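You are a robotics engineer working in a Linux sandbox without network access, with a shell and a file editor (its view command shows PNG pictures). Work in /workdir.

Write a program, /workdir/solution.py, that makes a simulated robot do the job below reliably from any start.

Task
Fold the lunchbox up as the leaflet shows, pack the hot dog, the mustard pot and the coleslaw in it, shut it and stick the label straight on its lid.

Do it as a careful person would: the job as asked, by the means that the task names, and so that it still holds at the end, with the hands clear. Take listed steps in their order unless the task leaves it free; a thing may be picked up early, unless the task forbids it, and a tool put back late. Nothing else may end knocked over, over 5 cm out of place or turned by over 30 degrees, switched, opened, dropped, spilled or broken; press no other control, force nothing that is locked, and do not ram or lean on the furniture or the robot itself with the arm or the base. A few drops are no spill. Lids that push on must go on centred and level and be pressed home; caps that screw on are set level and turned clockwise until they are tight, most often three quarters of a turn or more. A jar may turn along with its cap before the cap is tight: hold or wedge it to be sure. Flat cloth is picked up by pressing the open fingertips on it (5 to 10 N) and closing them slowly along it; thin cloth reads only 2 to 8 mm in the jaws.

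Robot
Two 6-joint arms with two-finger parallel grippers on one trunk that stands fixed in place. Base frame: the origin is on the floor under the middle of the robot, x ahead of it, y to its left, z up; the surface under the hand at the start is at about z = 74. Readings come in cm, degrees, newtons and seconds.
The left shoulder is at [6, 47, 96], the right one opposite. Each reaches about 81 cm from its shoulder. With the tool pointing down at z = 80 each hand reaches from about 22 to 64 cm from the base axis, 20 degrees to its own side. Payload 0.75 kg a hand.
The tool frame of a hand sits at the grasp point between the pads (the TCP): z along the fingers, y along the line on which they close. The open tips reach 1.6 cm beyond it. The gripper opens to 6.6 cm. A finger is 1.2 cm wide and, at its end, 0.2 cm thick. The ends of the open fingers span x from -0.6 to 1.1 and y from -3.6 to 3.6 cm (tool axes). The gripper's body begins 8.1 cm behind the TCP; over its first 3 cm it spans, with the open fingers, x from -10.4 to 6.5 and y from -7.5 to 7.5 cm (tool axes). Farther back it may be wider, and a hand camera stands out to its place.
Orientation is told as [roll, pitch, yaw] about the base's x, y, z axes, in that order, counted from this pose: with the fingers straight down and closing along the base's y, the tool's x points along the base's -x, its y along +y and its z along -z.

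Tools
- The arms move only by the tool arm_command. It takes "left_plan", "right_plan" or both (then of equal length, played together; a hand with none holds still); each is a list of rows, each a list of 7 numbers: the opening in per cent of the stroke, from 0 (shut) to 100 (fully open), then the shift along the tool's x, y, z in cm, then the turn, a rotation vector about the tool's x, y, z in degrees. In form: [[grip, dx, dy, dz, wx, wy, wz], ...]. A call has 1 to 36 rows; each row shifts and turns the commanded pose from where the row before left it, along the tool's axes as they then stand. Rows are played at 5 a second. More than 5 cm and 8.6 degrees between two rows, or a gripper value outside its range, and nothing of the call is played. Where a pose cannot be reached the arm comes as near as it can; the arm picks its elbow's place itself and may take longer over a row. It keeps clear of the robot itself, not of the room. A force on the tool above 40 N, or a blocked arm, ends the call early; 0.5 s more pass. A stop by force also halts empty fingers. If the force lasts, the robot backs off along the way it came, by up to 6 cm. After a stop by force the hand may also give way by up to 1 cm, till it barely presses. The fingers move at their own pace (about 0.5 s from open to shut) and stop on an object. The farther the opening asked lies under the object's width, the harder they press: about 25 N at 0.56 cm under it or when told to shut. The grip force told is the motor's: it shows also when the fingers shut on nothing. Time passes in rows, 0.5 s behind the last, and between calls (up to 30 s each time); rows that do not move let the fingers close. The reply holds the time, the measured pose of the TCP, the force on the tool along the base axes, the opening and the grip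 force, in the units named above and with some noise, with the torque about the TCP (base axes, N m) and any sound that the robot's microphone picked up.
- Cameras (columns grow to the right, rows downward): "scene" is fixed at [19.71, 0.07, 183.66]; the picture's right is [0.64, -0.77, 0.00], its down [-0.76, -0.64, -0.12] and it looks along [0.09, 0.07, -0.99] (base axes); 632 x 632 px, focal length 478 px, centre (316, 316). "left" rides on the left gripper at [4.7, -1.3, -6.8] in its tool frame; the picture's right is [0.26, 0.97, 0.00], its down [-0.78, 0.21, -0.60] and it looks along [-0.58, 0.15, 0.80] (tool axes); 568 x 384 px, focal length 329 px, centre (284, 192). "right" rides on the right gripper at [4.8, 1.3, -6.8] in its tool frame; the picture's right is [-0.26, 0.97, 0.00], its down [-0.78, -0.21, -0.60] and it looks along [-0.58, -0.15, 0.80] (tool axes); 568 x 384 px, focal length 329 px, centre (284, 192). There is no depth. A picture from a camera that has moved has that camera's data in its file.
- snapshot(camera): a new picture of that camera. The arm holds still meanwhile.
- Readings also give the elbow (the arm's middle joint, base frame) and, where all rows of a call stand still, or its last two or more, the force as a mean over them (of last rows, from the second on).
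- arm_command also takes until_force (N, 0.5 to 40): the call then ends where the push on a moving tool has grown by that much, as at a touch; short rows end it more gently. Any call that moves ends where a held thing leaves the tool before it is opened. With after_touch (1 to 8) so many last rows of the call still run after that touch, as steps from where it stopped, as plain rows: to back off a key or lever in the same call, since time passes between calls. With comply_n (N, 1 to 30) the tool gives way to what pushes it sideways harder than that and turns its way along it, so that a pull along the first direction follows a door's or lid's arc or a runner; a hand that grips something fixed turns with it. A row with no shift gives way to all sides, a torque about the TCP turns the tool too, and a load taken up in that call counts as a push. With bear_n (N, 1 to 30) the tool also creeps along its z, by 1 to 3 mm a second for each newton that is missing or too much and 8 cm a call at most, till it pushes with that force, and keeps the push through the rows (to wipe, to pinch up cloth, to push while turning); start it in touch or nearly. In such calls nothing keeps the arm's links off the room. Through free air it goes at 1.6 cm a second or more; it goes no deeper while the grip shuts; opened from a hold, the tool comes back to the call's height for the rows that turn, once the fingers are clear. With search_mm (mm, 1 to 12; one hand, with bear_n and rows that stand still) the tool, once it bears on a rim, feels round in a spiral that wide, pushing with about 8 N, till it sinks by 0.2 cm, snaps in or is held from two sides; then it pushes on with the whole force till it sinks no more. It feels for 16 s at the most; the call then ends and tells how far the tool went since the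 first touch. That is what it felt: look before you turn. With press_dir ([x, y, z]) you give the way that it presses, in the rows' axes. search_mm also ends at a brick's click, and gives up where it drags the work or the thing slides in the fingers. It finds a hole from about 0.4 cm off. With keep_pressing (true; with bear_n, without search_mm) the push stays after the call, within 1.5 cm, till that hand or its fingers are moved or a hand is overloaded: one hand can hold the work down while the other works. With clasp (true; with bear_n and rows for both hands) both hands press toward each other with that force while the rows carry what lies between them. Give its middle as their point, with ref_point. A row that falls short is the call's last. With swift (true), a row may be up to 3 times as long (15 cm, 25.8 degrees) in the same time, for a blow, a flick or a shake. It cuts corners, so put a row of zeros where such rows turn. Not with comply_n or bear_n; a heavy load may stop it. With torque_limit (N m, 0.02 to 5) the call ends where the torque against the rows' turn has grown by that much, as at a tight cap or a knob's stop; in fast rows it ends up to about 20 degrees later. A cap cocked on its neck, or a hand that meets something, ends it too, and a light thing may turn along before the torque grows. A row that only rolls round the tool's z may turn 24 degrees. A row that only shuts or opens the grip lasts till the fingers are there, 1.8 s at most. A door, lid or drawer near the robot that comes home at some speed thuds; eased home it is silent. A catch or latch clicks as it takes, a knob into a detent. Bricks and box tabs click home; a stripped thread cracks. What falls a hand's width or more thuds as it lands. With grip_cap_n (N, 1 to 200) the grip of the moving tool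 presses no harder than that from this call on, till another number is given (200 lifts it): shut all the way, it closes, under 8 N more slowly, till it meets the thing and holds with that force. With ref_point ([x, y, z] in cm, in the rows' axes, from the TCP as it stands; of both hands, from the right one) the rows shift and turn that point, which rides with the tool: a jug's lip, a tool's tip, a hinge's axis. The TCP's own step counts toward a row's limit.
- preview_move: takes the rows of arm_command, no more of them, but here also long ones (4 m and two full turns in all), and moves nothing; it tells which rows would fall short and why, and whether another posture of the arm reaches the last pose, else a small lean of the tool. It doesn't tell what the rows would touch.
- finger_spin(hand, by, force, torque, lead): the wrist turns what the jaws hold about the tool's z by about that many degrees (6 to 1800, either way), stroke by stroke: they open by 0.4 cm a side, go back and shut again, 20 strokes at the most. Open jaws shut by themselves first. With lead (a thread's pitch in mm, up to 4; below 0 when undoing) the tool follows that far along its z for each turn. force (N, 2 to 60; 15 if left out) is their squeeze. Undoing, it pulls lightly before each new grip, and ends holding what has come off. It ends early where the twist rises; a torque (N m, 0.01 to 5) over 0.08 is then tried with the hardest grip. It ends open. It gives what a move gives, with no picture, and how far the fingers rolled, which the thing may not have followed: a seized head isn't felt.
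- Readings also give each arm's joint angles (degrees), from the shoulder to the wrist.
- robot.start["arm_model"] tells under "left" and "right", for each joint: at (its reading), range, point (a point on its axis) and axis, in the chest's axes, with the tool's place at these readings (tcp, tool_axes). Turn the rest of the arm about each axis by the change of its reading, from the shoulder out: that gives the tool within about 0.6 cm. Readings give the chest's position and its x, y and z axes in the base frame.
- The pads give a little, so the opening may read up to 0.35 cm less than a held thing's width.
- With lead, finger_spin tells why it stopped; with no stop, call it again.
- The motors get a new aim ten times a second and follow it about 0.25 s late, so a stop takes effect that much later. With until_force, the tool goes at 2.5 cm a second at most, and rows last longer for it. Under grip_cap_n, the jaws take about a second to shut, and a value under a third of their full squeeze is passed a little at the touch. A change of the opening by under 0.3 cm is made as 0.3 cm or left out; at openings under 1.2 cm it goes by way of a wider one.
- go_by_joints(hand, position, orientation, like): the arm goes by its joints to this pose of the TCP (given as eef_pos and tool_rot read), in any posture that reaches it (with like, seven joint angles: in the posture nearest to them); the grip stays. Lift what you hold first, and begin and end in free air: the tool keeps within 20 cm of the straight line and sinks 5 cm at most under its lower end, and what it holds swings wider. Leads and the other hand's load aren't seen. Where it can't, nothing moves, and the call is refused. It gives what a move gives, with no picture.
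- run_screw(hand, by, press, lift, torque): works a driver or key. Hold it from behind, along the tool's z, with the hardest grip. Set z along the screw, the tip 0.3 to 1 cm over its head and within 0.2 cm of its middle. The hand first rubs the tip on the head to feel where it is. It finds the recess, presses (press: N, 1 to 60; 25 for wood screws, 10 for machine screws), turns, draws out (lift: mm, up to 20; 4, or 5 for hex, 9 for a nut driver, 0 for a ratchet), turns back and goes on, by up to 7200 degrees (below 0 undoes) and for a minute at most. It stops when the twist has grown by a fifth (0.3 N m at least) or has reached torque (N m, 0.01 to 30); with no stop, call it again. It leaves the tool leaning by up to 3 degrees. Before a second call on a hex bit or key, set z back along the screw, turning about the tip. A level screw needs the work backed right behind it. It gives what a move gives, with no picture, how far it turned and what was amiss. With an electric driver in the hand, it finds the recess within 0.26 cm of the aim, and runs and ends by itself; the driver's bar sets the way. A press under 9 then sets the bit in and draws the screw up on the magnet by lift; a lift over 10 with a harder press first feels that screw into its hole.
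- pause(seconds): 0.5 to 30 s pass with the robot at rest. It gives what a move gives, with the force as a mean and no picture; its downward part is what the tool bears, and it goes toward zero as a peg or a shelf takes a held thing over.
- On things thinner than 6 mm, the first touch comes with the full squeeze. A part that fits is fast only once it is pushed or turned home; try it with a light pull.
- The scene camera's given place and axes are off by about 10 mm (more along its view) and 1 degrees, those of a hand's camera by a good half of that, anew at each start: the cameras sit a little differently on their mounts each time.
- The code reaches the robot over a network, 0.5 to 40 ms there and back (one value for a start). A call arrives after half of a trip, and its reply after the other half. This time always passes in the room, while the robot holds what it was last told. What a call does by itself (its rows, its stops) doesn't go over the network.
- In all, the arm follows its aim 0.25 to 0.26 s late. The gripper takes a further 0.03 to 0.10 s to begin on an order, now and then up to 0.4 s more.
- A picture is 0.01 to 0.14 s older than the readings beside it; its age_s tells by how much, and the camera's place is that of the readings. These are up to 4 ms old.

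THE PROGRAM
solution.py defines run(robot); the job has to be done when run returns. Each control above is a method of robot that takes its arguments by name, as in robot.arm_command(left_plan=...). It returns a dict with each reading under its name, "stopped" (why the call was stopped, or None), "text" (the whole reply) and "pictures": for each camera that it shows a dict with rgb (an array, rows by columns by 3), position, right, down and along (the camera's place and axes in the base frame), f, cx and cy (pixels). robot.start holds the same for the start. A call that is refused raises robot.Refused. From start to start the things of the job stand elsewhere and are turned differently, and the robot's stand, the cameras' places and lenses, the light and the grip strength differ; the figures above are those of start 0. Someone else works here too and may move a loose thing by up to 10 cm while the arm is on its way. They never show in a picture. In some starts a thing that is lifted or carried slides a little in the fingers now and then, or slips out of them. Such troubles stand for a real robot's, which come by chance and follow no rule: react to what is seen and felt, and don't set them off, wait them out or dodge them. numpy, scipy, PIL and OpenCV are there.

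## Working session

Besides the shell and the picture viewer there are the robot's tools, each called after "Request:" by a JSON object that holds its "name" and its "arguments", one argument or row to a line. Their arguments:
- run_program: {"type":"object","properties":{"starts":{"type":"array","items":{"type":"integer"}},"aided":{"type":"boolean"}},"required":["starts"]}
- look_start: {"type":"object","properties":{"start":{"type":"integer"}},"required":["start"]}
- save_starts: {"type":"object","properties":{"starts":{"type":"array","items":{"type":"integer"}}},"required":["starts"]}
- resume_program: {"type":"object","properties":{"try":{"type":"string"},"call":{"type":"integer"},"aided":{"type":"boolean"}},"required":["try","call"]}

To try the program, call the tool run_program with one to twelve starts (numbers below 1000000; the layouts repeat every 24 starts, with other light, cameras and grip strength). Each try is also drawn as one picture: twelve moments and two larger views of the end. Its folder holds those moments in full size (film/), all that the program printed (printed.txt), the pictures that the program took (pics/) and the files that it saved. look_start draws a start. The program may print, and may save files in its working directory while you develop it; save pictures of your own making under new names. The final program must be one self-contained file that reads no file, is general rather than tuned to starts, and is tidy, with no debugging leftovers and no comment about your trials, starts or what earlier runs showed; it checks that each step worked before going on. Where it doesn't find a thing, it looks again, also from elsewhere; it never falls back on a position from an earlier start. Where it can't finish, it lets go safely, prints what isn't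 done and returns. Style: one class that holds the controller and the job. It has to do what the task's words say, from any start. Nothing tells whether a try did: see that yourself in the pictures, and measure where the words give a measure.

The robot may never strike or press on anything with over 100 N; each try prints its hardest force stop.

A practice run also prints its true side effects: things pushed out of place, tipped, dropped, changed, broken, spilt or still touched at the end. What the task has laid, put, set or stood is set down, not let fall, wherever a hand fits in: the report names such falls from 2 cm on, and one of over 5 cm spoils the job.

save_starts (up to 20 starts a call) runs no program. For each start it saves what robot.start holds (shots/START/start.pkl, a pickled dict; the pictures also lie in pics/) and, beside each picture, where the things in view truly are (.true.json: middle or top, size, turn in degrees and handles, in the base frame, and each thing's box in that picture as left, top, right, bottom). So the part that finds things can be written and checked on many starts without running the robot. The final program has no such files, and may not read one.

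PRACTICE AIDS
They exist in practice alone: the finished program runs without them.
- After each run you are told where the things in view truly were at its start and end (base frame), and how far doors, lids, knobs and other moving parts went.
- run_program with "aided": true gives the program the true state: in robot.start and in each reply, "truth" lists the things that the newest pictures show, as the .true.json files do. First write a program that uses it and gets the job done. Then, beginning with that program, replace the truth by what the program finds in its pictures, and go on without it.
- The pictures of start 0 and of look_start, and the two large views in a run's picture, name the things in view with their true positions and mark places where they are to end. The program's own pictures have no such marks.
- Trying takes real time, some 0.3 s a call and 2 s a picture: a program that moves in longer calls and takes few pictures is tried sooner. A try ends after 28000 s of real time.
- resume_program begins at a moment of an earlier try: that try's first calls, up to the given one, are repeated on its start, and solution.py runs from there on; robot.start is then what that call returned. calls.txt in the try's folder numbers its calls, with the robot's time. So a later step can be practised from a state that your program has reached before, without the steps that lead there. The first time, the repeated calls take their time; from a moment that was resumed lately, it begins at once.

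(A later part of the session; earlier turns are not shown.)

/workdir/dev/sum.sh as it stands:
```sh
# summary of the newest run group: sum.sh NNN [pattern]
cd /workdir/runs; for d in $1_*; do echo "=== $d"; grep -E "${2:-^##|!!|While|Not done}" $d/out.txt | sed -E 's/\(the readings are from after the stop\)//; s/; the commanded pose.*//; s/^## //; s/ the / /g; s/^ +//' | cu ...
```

Request:
{"name": "run_program", "arguments": {
  "starts": [24,27,33,36,39,67,50,58],
  "aided": true
}}

```text
start 24: the program ran to its end; ended at 941 s after 523 calls; force stops 0; side effects: none; picture: runs/133_start24/film.png
truly, at the start (base frame, cm): lunchbox middle [26.0, 6.1, 74.1], turned -83.0 degrees; hot dog middle [31.0, 35.3, 75.8], turned 3.0 degrees; lunchbox inside top [26.4, 6.2, 74.3], turned -83.0 degrees; mustard pot middle [48.5, 33.3, 75.3], turned -110.0 degrees; coleslaw middle [57.0, 35.2, 75.7], turned 40.0 degrees; label middle [28.7, -30.3, 81.5], turned -61.0 degrees; lunchbox right outer wall middle [27.7, -7.3, 74.1], turned to 0.0 degrees (shut 90.0, open 0.0); lunchbox right back ear middle [36.9, -5.5, 74.1], turned to 0.0 degrees (shut 90.0, open 0.0); lunchbox back wall middle [35.5, 7.3, 74.1], turned to -0.0 degrees (shut 90.0, open 0.0); lunchbox right wall top middle [28.1, -10.7, 74.1], turned to 0.0 degrees (shut 90.0, open 0.0); lunchbox right front ear middle [18.2, -7.7, 74.1], turned to -0.0 degrees (shut 90.0, open 0.0); lunchbox front wall middle [16.6, 5.0, 74.1], turned to 0.0 degrees (shut 90.0, open 0.0); lunchbox right inner wall middle [28.5, -14.1, 74.1], turned to 0.0 degrees (shut 90.0, open 0.0); lunchbox left back ear middle [33.9, 20.0, 74.1], turned to 0.0 degrees (shut 90.0, open 0.0); lunchbox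 left lid wing middle [43.6, 19.9, 74.1], turned to 0.0 degrees (shut 90.0, open 0.0); lunchbox left inner wall middle [23.6, 26.4, 74.1], turned to 0.0 degrees (shut 90.0, open 0.0)
truly, at the end (base frame, cm): label middle [37.6, 4.0, 80.4], turned -90.0 degrees; label feeder middle [30.9, -29.0, 77.7], turned -61.0 degrees; thumb nut middle [25.0, -54.5, 74.8], turned -180.0 degrees; pink runner stone middle [35.0, -56.0, 74.9], turned -90.0 degrees; thumb nut middle [25.0, -60.5, 74.8], turned -180.0 degrees; crank arm middle [43.1, -60.7, 76.8], turned -90.0 degrees; grey bed stone middle [35.0, -65.0, 74.9], turned -90.0 degrees; mill bridge middle [48.5, -61.5, 76.4], turned -90.0 degrees; parts rest middle [46.5, -61.5, 74.8], turned -90.0 degrees; lunchbox left wall top middle [37.8, 15.8, 80.5], turned to 82.3 degrees (shut 90.0, open 0.0); lunchbox left outer wall middle [37.8, 16.1, 77.3], turned to 89.6 degrees (shut 90.0, open 0.0); lunchbox left inner wall middle [37.8, 15.4, 77.4], turned to 97.0 degrees (shut 90.0, open 0.0); lunchbox left lid wing middle [37.9, 14.9, 77.9], turned to 92.0 degrees (shut 90.0, open 0.0); lunchbox lid middle [37.9, 5.7, 80.2], turned to 91.5 degrees (shut 90.0, open 0.0); lunchbox front wall middle [31.3, 5.8, 77.3], turned to 89.3 degrees (shut 90.0, open 0.0); lunchbox tuck flap middle [31.7, 5.8, 77.2], turned to 88.1 degrees (shut 90.0, open 0.0)
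truly, parts that move: lunchbox right outer wall turns from 90 (shut) to 0 (open) degrees: 0 at the start, 0 to 90.4 on the way, 89.6 at the end; lunchbox right back ear turns from 90 (shut) to 0 (open) degrees: 0 at the start, -43 to 148.8 on the way, 89.6 at the end; lunchbox back wall turns from 90 (shut) to 0 (open) degrees: -0 at the start, -0 to 151.6 on the way, 90.7 at the end; lunchbox right wall top turns from 90 (shut) to 0 (open) degrees: 0 at the start, 0 to 99.5 on the way, 92.5 at the end; lunchbox right front ear turns from 90 (shut) to 0 (open) degrees: -0 at the start, -21.3 to 146.4 on the way, 89.6 at the end; lunchbox front wall turns from 90 (shut) to 0 (open) degrees: 0 at the start, 0 to 145.6 on the way, 89.3 at the end; lunchbox right inner wall turns from 90 (shut) to 0 (open) degrees: 0 at the start, 0 to 107.7 on the way, 86.8 at the end; lunchbox left back ear turns from 90 (shut) to 0 (open) degrees: 0 at the start, -43 to 148.1 on the way, 89.6 at the end

start 27: the program ran to its end; ended at 970 s after 557 calls; force stops 0; side effects: none; picture: runs/133_start27/film.png
truly, at the start (base frame, cm): lunchbox middle [28.3, 5.2, 74.1], turned -124.0 degrees; hot dog middle [30.7, 41.2, 75.8], turned -117.0 degrees; lunchbox inside top [28.7, 5.0, 74.3], turned -124.0 degrees; mustard pot middle [53.9, 36.6, 75.3], turned -120.0 degrees; coleslaw middle [63.8, 28.6, 75.7], turned 70.0 degrees; label middle [34.1, -27.2, 81.5], turned -83.0 degrees; lunchbox back wall middle [36.3, 0.0, 74.1], turned to -0.0 degrees (shut 90.0, open 0.0); lunchbox lid middle [44.1, -5.2, 74.1], turned to -0.0 degrees (shut 90.0, open 0.0); lunchbox right back ear middle [29.1, -10.7, 74.1], turned to 0.0 degrees (shut 90.0, open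 0.0); lunchbox right lid wing middle [37.8, -14.9, 74.1], turned to 0.0 degrees (shut 90.0, open 0.0); lunchbox right outer wall middle [20.9, -6.0, 74.1], turned to 0.0 degrees (shut 90.0, open 0.0); lunchbox left back ear middle [43.3, 10.8, 74.1], turned to 0.0 degrees (shut 90.0, open 0.0); lunchbox right wall top middle [18.9, -8.9, 74.1], turned to 0.0 degrees (shut 90.0, open 0.0); lunchbox left lid wing middle [50.6, 4.3, 74.1], turned to 0.0 degrees (shut 90.0, open 0.0); lunchbox tuck flap middle [51.6, -10.2, 74.1], turned to -0.0 degrees (shut 90.0, open 0.0); label feeder middle [36.7, -26.9, 77.7], turned -83.0 degrees
truly, at the end (base frame, cm): label middle [38.9, 5.0, 80.4], turned -90.0 degrees; thumb nut middle [25.0, -54.5, 74.8], turned -180.0 degrees; pink runner stone middle [35.0, -56.0, 74.9], turned -90.0 degrees; label feeder middle [36.7, -26.9, 77.7], turned -83.0 degrees; thumb nut middle [25.0, -60.5, 74.8], turned -180.0 degrees; crank arm middle [43.1, -60.7, 76.8], turned -90.0 degrees; grey bed stone middle [35.0, -65.0, 74.9], turned -90.0 degrees; lunchbox left wall top middle [38.2, 16.6, 80.5], turned to 82.7 degrees (shut 90.0, open 0.0); mill bridge middle [48.5, -61.5, 76.4], turned -90.0 degrees; parts rest middle [46.5, -61.5, 74.8], turned -90.0 degrees; lunchbox left outer wall middle [38.2, 17.0, 77.3], turned to 89.6 degrees (shut 90.0, open 0.0); lunchbox left inner wall middle [38.2, 16.3, 77.4], turned to 96.6 degrees (shut 90.0, open 0.0); lunchbox left lid wing middle [38.2, 15.7, 77.9], turned to 92.4 degrees (shut 90.0, open 0.0); lunchbox lid middle [38.1, 6.6, 80.2], turned to 91.5 degrees (shut 90.0, open 0.0); lunchbox front wall middle [31.6, 6.7, 77.3], turned to 89.3 degrees (shut 90.0, open 0.0); lunchbox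 tuck flap middle [31.9, 6.7, 77.2], turned to 88.1 degrees (shut 90.0, open 0.0)
truly, parts that move: lunchbox back wall turns from 90 (shut) to 0 (open) degrees: -0 at the start, -0.1 to 152 on the way, 90.6 at the end; lunchbox lid turns from 90 (shut) to 0 (open) degrees: -0 at the start, -5.7 to 91.5 on the way, 91.5 at the end; lunchbox right back ear turns from 90 (shut) to 0 (open) degrees: 0 at the start, -44.4 to 149.7 on the way, 89.6 at the end; lunchbox right lid wing turns from 90 (shut) to 0 (open) degrees: 0 at the start, -9.2 to 155.6 on the way, 92.6 at the end; lunchbox right outer wall turns from 90 (shut) to 0 (open) degrees: 0 at the start, 0 to 90.4 on the way, 89.6 at the end; lunchbox left back ear turns from 90 (shut) to 0 (open) degrees: 0 at the start, -44.4 to 150.2 on the way, 89.6 at the end; lunchbox right wall top turns from 90 (shut) to 0 (open) degrees: 0 at the start, 0 to 99.6 on the way, 93.8 at the end; lunchbox left lid wing turns from 90 (shut) to 0 (open) degrees: 0 at the start, -27.3 to 155.6 on the way, 92.4 at the end

start 33: the program ran to its end; ended at 943 s after 539 calls; force stops 0; side effects: none; picture: runs/133_start33/film.png
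truly, at the start (base frame, cm): lunchbox middle [26.6, 25.8, 74.2], turned -107.0 degrees; hot dog middle [30.6, 52.0, 76.0], turned -82.0 degrees; lunchbox inside top [27.0, 25.7, 74.3], turned -107.0 degrees; mustard pot middle [47.1, 52.2, 75.3], turned 165.0 degrees; coleslaw middle [58.3, 38.2, 75.7], turned -162.0 degrees; label middle [29.4, -25.2, 81.5], turned -94.0 degrees; lunchbox right inner wall middle [20.8, 6.2, 74.2], turned to -0.0 degrees (shut 90.0, open 0.0); lunchbox right back ear middle [32.0, 10.8, 74.2], turned to -0.0 degrees (shut 90.0, open 0.0); lunchbox right wall top middle [21.8, 9.5, 74.2], turned to -0.0 degrees (shut 90.0, open 0.0); lunchbox right outer wall middle [22.8, 12.9, 74.2], turned to 0.0 degrees (shut 90.0, open 0.0); lunchbox right lid wing middle [41.6, 9.3, 74.2], turned to 0.0 degrees (shut 90.0, open 0.0); lunchbox left inner wall middle [32.4, 45.4, 74.1], turned to -0.0 degrees (shut 90.0, open 0.0); lunchbox left wall top middle [31.5, 42.1, 74.2], turned to -0.0 degrees (shut 90.0, open 0.0); lunchbox left outer wall middle [30.5, 38.8, 74.2], turned to 0.0 degrees (shut 90.0, open 0.0); label feeder middle [32.0, -25.3, 77.7], turned -94.0 degrees; lunchbox left front ear middle [21.3, 40.8, 74.1], turned to -0.0 degrees (shut 90.0, open 0.0)
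truly, at the end (base frame, cm): label middle [38.1, 5.2, 80.4], turned -88.0 degrees; pink runner stone middle [35.0, -46.0, 74.9], turned -90.0 degrees; thumb nut middle [25.0, -44.5, 74.8], turned -180.0 degrees; thumb nut middle [25.0, -50.5, 74.8], turned -180.0 degrees; grey bed stone middle [35.0, -55.0, 74.9], turned -90.0 degrees; crank arm middle [43.1, -50.7, 76.8], turned -90.0 degrees; label feeder middle [32.0, -25.3, 77.7], turned -94.0 degrees; mill bridge middle [48.5, -51.5, 76.4], turned -90.0 degrees; parts rest middle [46.5, -51.5, 74.8], turned -90.0 degrees; lunchbox left wall top middle [37.8, 17.3, 80.5], turned to 81.9 degrees (shut 90.0, open 0.0); lunchbox left outer wall middle [37.7, 17.7, 77.3], turned to 89.6 degrees (shut 90.0, open 0.0); lunchbox left inner wall middle [37.8, 16.9, 77.4], turned to 97.4 degrees (shut 90.0, open 0.0); lunchbox left lid wing middle [37.8, 16.4, 77.9], turned to 91.9 degrees (shut 90.0, open 0.0); iron mill base middle [39.0, -75.0, 79.4], turned -90.0 degrees; lunchbox lid middle [38.2, 7.3, 80.2], turned to 91.5 degrees (shut 90.0, open 0.0); lunchbox front wall middle [31.7, 7.1, 77.3], turned to 89.3 degrees (shut 90.0, open 0.0)
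truly, parts that move: lunchbox right inner wall turns from 90 (shut) to 0 (open) degrees: -0 at the start, -0.1 to 109.4 on the way, 89.9 at the end; lunchbox right back ear turns from 90 (shut) to 0 (open) degrees: -0 at the start, -44.4 to 149.7 on the way, 89.6 at the end; lunchbox right wall top turns from 90 (shut) to 0 (open) degrees: -0 at the start, -0 to 99.6 on the way, 89.4 at the end; lunchbox right outer wall turns from 90 (shut) to 0 (open) degrees: 0 at the start, 0 to 90.4 on the way, 89.6 at the end; lunchbox right lid wing turns from 90 (shut) to 0 (open) degrees: 0 at the start, -9.4 to 155.7 on the way, 91.8 at the end; lunchbox left inner wall turns from 90 (shut) to 0 (open) degrees: -0 at the start, -0 to 110.4 on the way, 97.4 at the end; lunchbox left wall top turns from 90 (shut) to 0 (open) degrees: -0 at the start, -0 to 99.1 on the way, 81.9 at the end; lunchbox left outer wall turns from 90 (shut) to 0 (open) degrees: 0 at the start, 0 to 90.4 on the way, 89.6 at the end

start 36: the program ran to its end; ended at 925 s after 501 calls; force stops 0; side effects: none; picture: runs/133_start36/film.png
truly, at the start (base frame, cm): lunchbox middle [28.7, 6.3, 74.1], turned -84.0 degrees; hot dog middle [27.1, 40.9, 75.8], turned 69.0 degrees; lunchbox inside top [29.1, 6.3, 74.3], turned -84.0 degrees; mustard pot middle [56.1, 29.2, 75.3], turned -51.0 degrees; coleslaw middle [43.0, 29.4, 75.7], turned -177.0 degrees; label middle [45.4, -36.0, 81.5], turned -54.0 degrees; lunchbox right back ear middle [39.5, -5.5, 74.1], turned to 0.0 degrees (shut 90.0, open 0.0); lunchbox right outer wall middle [30.2, -7.1, 74.1], turned to 0.0 degrees (shut 90.0, open 0.0); lunchbox right wall top middle [30.6, -10.6, 74.1], turned to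 0.0 degrees (shut 90.0, open 0.0); lunchbox back wall middle [38.2, 7.3, 74.1], turned to -0.0 degrees (shut 90.0, open 0.0); lunchbox right inner wall middle [31.0, -14.0, 74.1], turned to 0.0 degrees (shut 90.0, open 0.0); lunchbox right lid wing middle [48.9, -3.1, 74.1], turned to 0.0 degrees (shut 90.0, open 0.0); lunchbox right front ear middle [20.8, -7.5, 74.1], turned to -0.0 degrees (shut 90.0, open 0.0); lunchbox lid middle [47.6, 8.4, 74.1], turned to -0.0 degrees (shut 90.0, open 0.0); lunchbox front wall middle [19.2, 5.2, 74.1], turned to 0.0 degrees (shut 90.0, open 0.0); lunchbox left inner wall middle [26.5, 26.6, 74.1], turned to 0.0 degrees (shut 90.0, open 0.0)
truly, at the end (base frame, cm): lunchbox middle [38.0, 6.0, 74.1], turned -90.0 degrees; label middle [38.1, 4.0, 80.4], turned -90.0 degrees; thumb nut middle [25.0, -54.5, 74.8], turned 180.0 degrees; pink runner stone middle [35.0, -56.0, 74.9], turned -90.0 degrees; label feeder middle [47.5, -34.4, 77.7], turned -54.0 degrees; crank arm middle [43.1, -60.7, 76.8], turned -90.0 degrees; grey bed stone middle [35.0, -65.0, 74.9], turned -90.0 degrees; lunchbox left wall top middle [38.0, 16.1, 80.5], turned to 82.3 degrees (shut 90.0, open 0.0); mill bridge middle [48.5, -61.5, 76.4], turned -90.0 degrees; parts rest middle [46.5, -61.5, 74.8], turned -90.0 degrees; lunchbox left outer wall middle [38.1, 16.4, 77.3], turned to 89.6 degrees (shut 90.0, open 0.0); lunchbox left inner wall middle [38.0, 15.7, 77.4], turned to 97.0 degrees (shut 90.0, open 0.0); lunchbox left lid wing middle [38.1, 15.2, 77.9], turned to 91.9 degrees (shut 90.0, open 0.0); lunchbox lid middle [38.0, 6.0, 80.2], turned to 91.5 degrees (shut 90.0, open 0.0); lunchbox front wall middle [31.5, 6.1, 77.3], turned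 to 89.4 degrees (shut 90.0, open 0.0); lunchbox tuck flap middle [31.8, 6.1, 77.2], turned to 88.1 degrees (shut 90.0, open 0.0)
truly, parts that move: lunchbox right back ear turns from 90 (shut) to 0 (open) degrees: 0 at the start, -42.1 to 149.8 on the way, 89.6 at the end; lunchbox right outer wall turns from 90 (shut) to 0 (open) degrees: 0 at the start, 0 to 90.4 on the way, 89.6 at the end; lunchbox right wall top turns from 90 (shut) to 0 (open) degrees: 0 at the start, 0 to 99.5 on the way, 93.9 at the end; lunchbox back wall turns from 90 (shut) to 0 (open) degrees: -0 at the start, -0.1 to 151.4 on the way, 90.7 at the end; lunchbox right inner wall turns from 90 (shut) to 0 (open) degrees: 0 at the start, 0 to 107.7 on the way, 85.4 at the end; lunchbox right lid wing turns from 90 (shut) to 0 (open) degrees: 0 at the start, -10 to 156.2 on the way, 92.9 at the end; lunchbox right front ear turns from 90 (shut) to 0 (open) degrees: -0 at the start, -27.8 to 151.8 on the way, 89.6 at the end; lunchbox lid turns from 90 (shut) to 0 (open) degrees: -0 at the start, -4.4 to 91.5 on the way, 91.5 at the end

start 39: the program ran to its end; ended at 962 s after 567 calls; force stops 0; side effects: none; picture: runs/133_start39/film.png
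truly, at the start (base frame, cm): lunchbox middle [29.8, 9.7, 74.1], turned -56.0 degrees; hot dog middle [26.7, 40.1, 75.8], turned -116.0 degrees; lunchbox inside top [30.1, 9.9, 74.3], turned -56.0 degrees; mustard pot middle [48.3, 29.7, 75.6], turned -90.0 degrees; coleslaw middle [44.7, 42.7, 75.7], turned 111.0 degrees; label middle [27.6, -27.0, 81.5], turned -103.0 degrees; lunchbox right front ear middle [29.2, -6.2, 74.1], turned to -0.0 degrees (shut 90.0, open 0.0); lunchbox front wall middle [21.9, 4.4, 74.1], turned to 0.0 degrees (shut 90.0, open 0.0); lunchbox right outer wall middle [37.4, -1.5, 74.1], turned to -0.0 degrees (shut 90.0, open 0.0); lunchbox right wall top middle [39.3, -4.3, 74.1], turned to -0.0 degrees (shut 90.0, open 0.0); lunchbox right inner wall middle [41.3, -7.2, 74.2], turned to -0.0 degrees (shut 90.0, open 0.0); lunchbox right back ear middle [44.8, 4.4, 74.2], turned to 0.0 degrees (shut 90.0, open 0.0); lunchbox back wall middle [37.7, 15.1, 74.1], turned to 0.0 degrees (shut 90.0, open 0.0); lunchbox left lid wing middle [39.1, 30.0, 74.1], turned to 0.0 degrees (shut 90.0, open 0.0); lunchbox left front ear middle [14.8, 15.0, 74.1], turned to 0.0 degrees (shut 90.0, open 0.0); lunchbox left outer wall middle [22.2, 20.9, 74.1], turned to 0.0 degrees (shut 90.0, open 0.0)
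truly, at the end (base frame, cm): label middle [38.4, 4.8, 80.4], turned -87.0 degrees; label feeder middle [30.1, -27.5, 77.7], turned -103.0 degrees; thumb nut middle [25.0, -54.5, 74.8], turned -180.0 degrees; pink runner stone middle [35.0, -56.0, 74.9], turned -90.0 degrees; thumb nut middle [25.0, -60.5, 74.8], turned -180.0 degrees; crank arm middle [43.1, -60.7, 76.8], turned -90.0 degrees; grey bed stone middle [35.0, -65.0, 74.9], turned -90.0 degrees; catch cup middle [26.0, -68.0, 76.7], turned -90.0 degrees; lunchbox left wall top middle [37.8, 16.8, 80.5], turned to 81.6 degrees (shut 90.0, open 0.0); mill bridge middle [48.5, -61.5, 76.4], turned -90.0 degrees; parts rest middle [46.5, -61.5, 74.8], turned -90.0 degrees; lunchbox left outer wall middle [37.8, 17.1, 77.3], turned to 89.6 degrees (shut 90.0, open 0.0); lunchbox left inner wall middle [37.8, 16.4, 77.4], turned to 97.7 degrees (shut 90.0, open 0.0); lunchbox left lid wing middle [37.9, 15.8, 77.9], turned to 93.5 degrees (shut 90.0, open 0.0); lunchbox lid middle [38.1, 6.8, 80.2], turned to 91.4 degrees (shut 90.0, open 0.0); lunchbox front wall middle [31.6, 6.6, 77.3], turned to 89.4 degrees (shut 90.0, open 0.0)
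truly, parts that move: lunchbox right front ear turns from 90 (shut) to 0 (open) degrees: -0 at the start, -27.9 to 147.7 on the way, 89.6 at the end; lunchbox front wall turns from 90 (shut) to 0 (open) degrees: 0 at the start, 0 to 148.4 on the way, 89.4 at the end; lunchbox right outer wall turns from 90 (shut) to 0 (open) degrees: -0 at the start, -0 to 90.4 on the way, 89.6 at the end; lunchbox right wall top turns from 90 (shut) to 0 (open) degrees: -0 at the start, -0 to 99.5 on the way, 93.5 at the end; lunchbox right inner wall turns from 90 (shut) to 0 (open) degrees: -0 at the start, -0 to 109.6 on the way, 85.9 at the end; lunchbox right back ear turns from 90 (shut) to 0 (open) degrees: 0 at the start, -45.1 to 149.4 on the way, 89.6 at the end; lunchbox back wall turns from 90 (shut) to 0 (open) degrees: 0 at the start, -0.1 to 152.2 on the way, 90.7 at the end; lunchbox left lid wing turns from 90 (shut) to 0 (open) degrees: 0 at the start, -27.7 to 157 on the way, 93.5 at the end

start 67: the program ran to its end; ended at 946 s after 534 calls; force stops 0; side effects: none; picture: runs/133_start67/film.png
truly, at the start (base frame, cm): lunchbox middle [28.5, 17.0, 74.1], turned -67.0 degrees; hot dog middle [29.3, 40.2, 76.0], turned 140.0 degrees; lunchbox inside top [28.9, 17.1, 74.3], turned -67.0 degrees; mustard pot middle [60.1, 35.8, 75.3], turned -110.0 degrees; coleslaw middle [50.6, 43.0, 75.7], turned -101.0 degrees; label middle [42.9, -35.5, 81.5], turned -61.0 degrees; lunchbox left lid wing middle [41.5, 35.1, 74.1], turned to 0.0 degrees (shut 90.0, open 0.0); lunchbox left back ear middle [32.1, 32.5, 74.1], turned to -0.0 degrees (shut 90.0, open 0.0); lunchbox lid middle [45.9, 24.4, 74.1], turned to 0.0 degrees (shut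 90.0, open 0.0); lunchbox left wall top middle [21.8, 32.6, 74.1], turned to -0.0 degrees (shut 90.0, open 0.0); lunchbox left inner wall middle [20.5, 35.7, 74.1], turned to -0.0 degrees (shut 90.0, open 0.0); lunchbox right front ear middle [24.9, 1.4, 74.1], turned to -0.0 degrees (shut 90.0, open 0.0); lunchbox right wall top middle [35.2, 1.3, 74.1], turned to 0.0 degrees (shut 90.0, open 0.0); lunchbox right inner wall middle [36.5, -1.8, 74.1], turned to 0.0 degrees (shut 90.0, open 0.0); lunchbox left outer wall middle [23.2, 29.4, 74.1], turned to -0.0 degrees (shut 90.0, open 0.0); lunchbox right outer wall middle [33.8, 4.6, 74.1], turned to 0.0 degrees (shut 90.0, open 0.0)
truly, at the end (base frame, cm): label middle [39.0, 5.1, 80.4], turned -89.0 degrees; label feeder middle [45.2, -34.2, 77.7], turned -61.0 degrees; pink runner stone middle [35.0, -56.0, 74.9], turned -90.0 degrees; thumb nut middle [25.0, -54.5, 74.8], turned 180.0 degrees; thumb nut middle [25.0, -60.5, 74.8], turned 180.0 degrees; crank arm middle [43.1, -60.7, 76.8], turned -90.0 degrees; mill bridge middle [48.5, -61.5, 76.4], turned -90.0 degrees; parts rest middle [46.5, -61.5, 74.8], turned -90.0 degrees; lunchbox left wall top middle [38.7, 16.6, 80.5], turned to 81.4 degrees (shut 90.0, open 0.0); lunchbox left outer wall middle [38.7, 16.9, 77.3], turned to 89.6 degrees (shut 90.0, open 0.0); lunchbox left inner wall middle [38.7, 16.2, 77.4], turned to 97.8 degrees (shut 90.0, open 0.0); lunchbox left lid wing middle [38.8, 15.7, 77.9], turned to 91.7 degrees (shut 90.0, open 0.0); lunchbox lid middle [39.0, 6.6, 80.2], turned to 91.5 degrees (shut 90.0, open 0.0); lunchbox front wall middle [32.5, 6.4, 77.3], turned to 89.3 degrees (shut 90.0, open 0.0); lunchbox tuck flap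 middle [32.8, 6.4, 77.2], turned to 88.1 degrees (shut 90.0, open 0.0)
truly, parts that move: lunchbox left lid wing turns from 90 (shut) to 0 (open) degrees: 0 at the start, -27.9 to 154 on the way, 91.7 at the end; lunchbox left back ear turns from 90 (shut) to 0 (open) degrees: -0 at the start, -61.5 to 148.2 on the way, 89.6 at the end; lunchbox lid turns from 90 (shut) to 0 (open) degrees: 0 at the start, -5.6 to 91.5 on the way, 91.5 at the end; lunchbox left wall top turns from 90 (shut) to 0 (open) degrees: -0 at the start, -0 to 98.1 on the way, 81.4 at the end; lunchbox left inner wall turns from 90 (shut) to 0 (open) degrees: -0 at the start, -0 to 110.1 on the way, 97.8 at the end; lunchbox right front ear turns from 90 (shut) to 0 (open) degrees: -0 at the start, -23.7 to 145.5 on the way, 89.6 at the end; lunchbox right wall top turns from 90 (shut) to 0 (open) degrees: 0 at the start, 0 to 99.3 on the way, 88.7 at the end; lunchbox right inner wall turns from 90 (shut) to 0 (open) degrees: 0 at the start, -0.1 to 108.8 on the way, 90.6 at the end

start 50: the program ran to its end; ended at 952 s after 544 calls; force stops 0; side effects: none; picture: runs/133_start50/film.png
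truly, at the start (base frame, cm): lunchbox middle [27.9, 9.6, 74.1], turned -116.0 degrees; hot dog middle [50.2, 36.2, 75.8], turned 175.0 degrees; lunchbox inside top [28.3, 9.4, 74.3], turned -116.0 degrees; mustard pot middle [50.7, 27.6, 75.3], turned -15.0 degrees; coleslaw middle [30.4, 42.4, 75.7], turned 15.0 degrees; label middle [34.7, -28.6, 81.5], turned -126.0 degrees; lunchbox right back ear middle [30.6, -6.1, 74.1], turned to 0.0 degrees (shut 90.0, open 0.0); lunchbox right outer wall middle [21.9, -2.5, 74.1], turned to 0.0 degrees (shut 90.0, open 0.0); lunchbox left inner wall middle [37.0, 27.8, 74.1], turned to 0.0 degrees (shut 90.0, open 0.0); lunchbox left wall top middle [35.5, 24.8, 74.1], turned to 0.0 degrees (shut 90.0, open 0.0); lunchbox right wall top middle [20.4, -5.6, 74.1], turned to 0.0 degrees (shut 90.0, open 0.0); lunchbox back wall middle [36.5, 5.3, 74.1], turned to -0.0 degrees (shut 90.0, open 0.0); lunchbox left front ear middle [25.2, 25.3, 74.1], turned to -0.0 degrees (shut 90.0, open 0.0); lunchbox left outer wall middle [33.9, 21.7, 74.1], turned to 0.0 degrees (shut 90.0, open 0.0); lunchbox right inner wall middle [18.8, -8.7, 74.1], turned to 0.0 degrees (shut 90.0, open 0.0); lunchbox right lid wing middle [39.9, -9.3, 74.1], turned to 0.0 degrees (shut 90.0, open 0.0)
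truly, at the end (base frame, cm): label middle [37.6, 3.1, 80.4], turned -89.0 degrees; label feeder middle [36.8, -30.1, 77.7], turned -126.0 degrees; pink runner stone middle [35.0, -56.0, 74.9], turned -90.0 degrees; crank arm middle [43.1, -60.7, 76.8], turned -90.0 degrees; grey bed stone middle [35.0, -65.0, 74.9], turned -90.0 degrees; mill bridge middle [48.5, -61.5, 76.4], turned -90.0 degrees; parts rest middle [46.5, -61.5, 74.8], turned -90.0 degrees; lunchbox left wall top middle [37.6, 15.4, 80.5], turned to 82.6 degrees (shut 90.0, open 0.0); lunchbox left outer wall middle [37.6, 15.7, 77.3], turned to 89.6 degrees (shut 90.0, open 0.0); lunchbox left inner wall middle [37.6, 15.0, 77.4], turned to 96.7 degrees (shut 90.0, open 0.0); lunchbox left lid wing middle [37.7, 14.5, 77.9], turned to 91.6 degrees (shut 90.0, open 0.0); lunchbox lid middle [37.6, 5.4, 80.2], turned to 91.5 degrees (shut 90.0, open 0.0); lunchbox front wall middle [31.1, 5.4, 77.3], turned to 89.3 degrees (shut 90.0, open 0.0); lunchbox right wall top middle [37.5, -4.7, 80.5], turned to 90.0 degrees (shut 90.0, open 0.0); lunchbox tuck flap middle [31.4, 5.4, 77.2], turned to 88.1 degrees (shut 90.0, open 0.0)
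truly, parts that move: lunchbox right back ear turns from 90 (shut) to 0 (open) degrees: 0 at the start, -33.3 to 149.3 on the way, 89.6 at the end; lunchbox right outer wall turns from 90 (shut) to 0 (open) degrees: 0 at the start, 0 to 90.4 on the way, 89.6 at the end; lunchbox left inner wall turns from 90 (shut) to 0 (open) degrees: 0 at the start, 0 to 110.2 on the way, 96.7 at the end; lunchbox left wall top turns from 90 (shut) to 0 (open) degrees: 0 at the start, 0 to 98.1 on the way, 82.6 at the end; lunchbox right wall top turns from 90 (shut) to 0 (open) degrees: 0 at the start, 0 to 99.3 on the way, 90 at the end; lunchbox back wall turns from 90 (shut) to 0 (open) degrees: -0 at the start, -0.1 to 149.2 on the way, 90.7 at the end; lunchbox left front ear turns from 90 (shut) to 0 (open) degrees: -0 at the start, -26.4 to 147.4 on the way, 89.6 at the end; lunchbox left outer wall turns from 90 (shut) to 0 (open) degrees: 0 at the start, -0.1 to 90 on the way, 89.6 at the end

start 58: the program ran to its end; ended at 958 s after 543 calls; force stops 0; side effects: none; picture: runs/133_start58/film.png
truly, at the start (base frame, cm): lunchbox middle [29.7, 15.2, 74.1], turned -62.0 degrees; hot dog middle [42.6, 34.9, 76.1], turned 15.0 degrees; lunchbox inside top [30.1, 15.4, 74.3], turned -62.0 degrees; mustard pot middle [54.4, 46.0, 75.3], turned 158.0 degrees; coleslaw middle [35.1, 45.7, 75.7], turned 1.0 degrees; label middle [42.4, -34.1, 81.5], turned -84.0 degrees; lunchbox right front ear middle [27.4, -0.6, 74.2], turned to -0.0 degrees (shut 90.0, open 0.0); lunchbox right outer wall middle [36.0, 3.2, 74.2], turned to -0.0 degrees (shut 90.0, open 0.0); lunchbox right wall top middle [37.6, 0.2, 74.2], turned to -0.0 degrees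 (shut 90.0, open 0.0); lunchbox right inner wall middle [39.2, -2.9, 74.2], turned to -0.0 degrees (shut 90.0, open 0.0); lunchbox left back ear middle [32.1, 31.0, 74.2], turned to 0.0 degrees (shut 90.0, open 0.0); lunchbox front wall middle [21.3, 10.7, 74.1], turned to 0.0 degrees (shut 90.0, open 0.0); lunchbox left lid wing middle [41.2, 34.3, 74.1], turned to -0.0 degrees (shut 90.0, open 0.0); lunchbox left wall top middle [21.8, 30.2, 74.2], turned to -0.0 degrees (shut 90.0, open 0.0); lunchbox left inner wall middle [20.2, 33.3, 74.2], turned to -0.0 degrees (shut 90.0, open 0.0); lunchbox left outer wall middle [23.4, 27.1, 74.2], turned to 0.0 degrees (shut 90.0, open 0.0)
truly, at the end (base frame, cm): label middle [39.9, 3.7, 80.4], turned -90.0 degrees; thumb nut middle [25.0, -54.5, 74.8], turned 180.0 degrees; pink runner stone middle [35.0, -56.0, 74.9], turned -90.0 degrees; label feeder middle [45.0, -33.9, 77.7], turned -84.0 degrees; thumb nut middle [25.0, -60.5, 74.8], turned 180.0 degrees; crank arm middle [43.1, -60.7, 76.8], turned -90.0 degrees; grey bed stone middle [35.0, -65.0, 74.9], turned -90.0 degrees; catch cup middle [26.0, -68.0, 76.7], turned -90.0 degrees; mill bridge middle [48.5, -61.5, 76.4], turned -90.0 degrees; parts rest middle [46.5, -61.5, 74.8], turned -90.0 degrees; lunchbox left wall top middle [39.1, 15.7, 80.5], turned to 82.8 degrees (shut 90.0, open 0.0); lunchbox left outer wall middle [39.1, 16.0, 77.3], turned to 89.6 degrees (shut 90.0, open 0.0); lunchbox left inner wall middle [39.1, 15.3, 77.4], turned to 96.5 degrees (shut 90.0, open 0.0); lunchbox left lid wing middle [39.2, 14.7, 77.9], turned to 93.1 degrees (shut 90.0, open 0.0); lunchbox lid middle [39.1, 5.6, 80.2], turned to 91.5 degrees (shut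 90.0, open 0.0); lunchbox front wall middle [32.6, 5.7, 77.3], turned to 89.3 degrees (shut 90.0, open 0.0)
truly, parts that move: lunchbox right front ear turns from 90 (shut) to 0 (open) degrees: -0 at the start, -27.1 to 148.7 on the way, 89.6 at the end; lunchbox right outer wall turns from 90 (shut) to 0 (open) degrees: -0 at the start, -0 to 90.4 on the way, 89.6 at the end; lunchbox right wall top turns from 90 (shut) to 0 (open) degrees: -0 at the start, -0 to 99.4 on the way, 92.6 at the end; lunchbox right inner wall turns from 90 (shut) to 0 (open) degrees: -0 at the start, -0 to 106.9 on the way, 86.7 at the end; lunchbox left back ear turns from 90 (shut) to 0 (open) degrees: 0 at the start, -52.2 to 148.2 on the way, 89.6 at the end; lunchbox front wall turns from 90 (shut) to 0 (open) degrees: 0 at the start, 0 to 147.7 on the way, 89.3 at the end; lunchbox left lid wing turns from 90 (shut) to 0 (open) degrees: -0 at the start, -27 to 156.2 on the way, 93.1 at the end; lunchbox left wall top turns from 90 (shut) to 0 (open) degrees: -0 at the start, -0 to 99.1 on the way, 82.8 at the end
```

```bash
cd /workdir; sh dev/sum.sh 133 'While|Not done|force|CRASH|## end|packed'
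```

```text
=== 133_start24
The lunchbox is packed and labelled.;end [523] 941s real 1340s;
=== 133_start27
The lunchbox is packed and labelled.;end [557] 970s real 1387s;
=== 133_start33
The lunchbox is packed and labelled.;end [539] 943s real 1382s;
=== 133_start36
The lunchbox is packed and labelled.;end [501] 925s real 1407s;
=== 133_start39
The lunchbox is packed and labelled.;end [567] 962s real 1470s;
=== 133_start50
The lunchbox is packed and labelled.;end [544] 952s real 1355s;
=== 133_start58
While trying to pack coleslaw: out of reach;The lunchbox is packed and labelled.;end [543] 958s real 1450s;
=== 133_start67
The lunchbox is packed and labelled.;end [534] 946s real 1440s;
```

```bash
cd /workdir; ls; ls dev src; cp src/final.py dev/good133.py; wc src/final.py; ls runs | tail -20
```

```text
dev
pics
runs
shots
solution.py
src
start0
v
dev:
L.sh
__pycache__
base0.py
build.sh
cal.pkl
cal.py
calcache.pkl
core.py
data5.pkl
dry.py
dry.sh
dry2.py
eb.py
ed.py
ev.py
ew.py
ew0.py
f1.py
flat.py
fp.py
fv.py
geo.py
good122.py
h.py
job.py
kin.py
lab.py
lo.py
mk.sh
old
pv.py
rv.py
st.py
sum.sh
sweep.py
t1.py
t2.py
t3.py
t4.py
t5.py
t6.py
t7.py
tl.py
tv.py
util.py
vis.py

src:
__pycache__
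final.py
p0.py
p1.py
p2.py
p3.py
p4.py
p5.py
 1891 11614 99569 src/final.py
128_start1
129_start26
129_start29
129_start30
129_start31
129_start32
129_start34
129_start45
129_start47
130_start34
131_start34
132_start34
133_start24
133_start27
133_start33
133_start36
133_start39
133_start50
133_start58
133_start67
```

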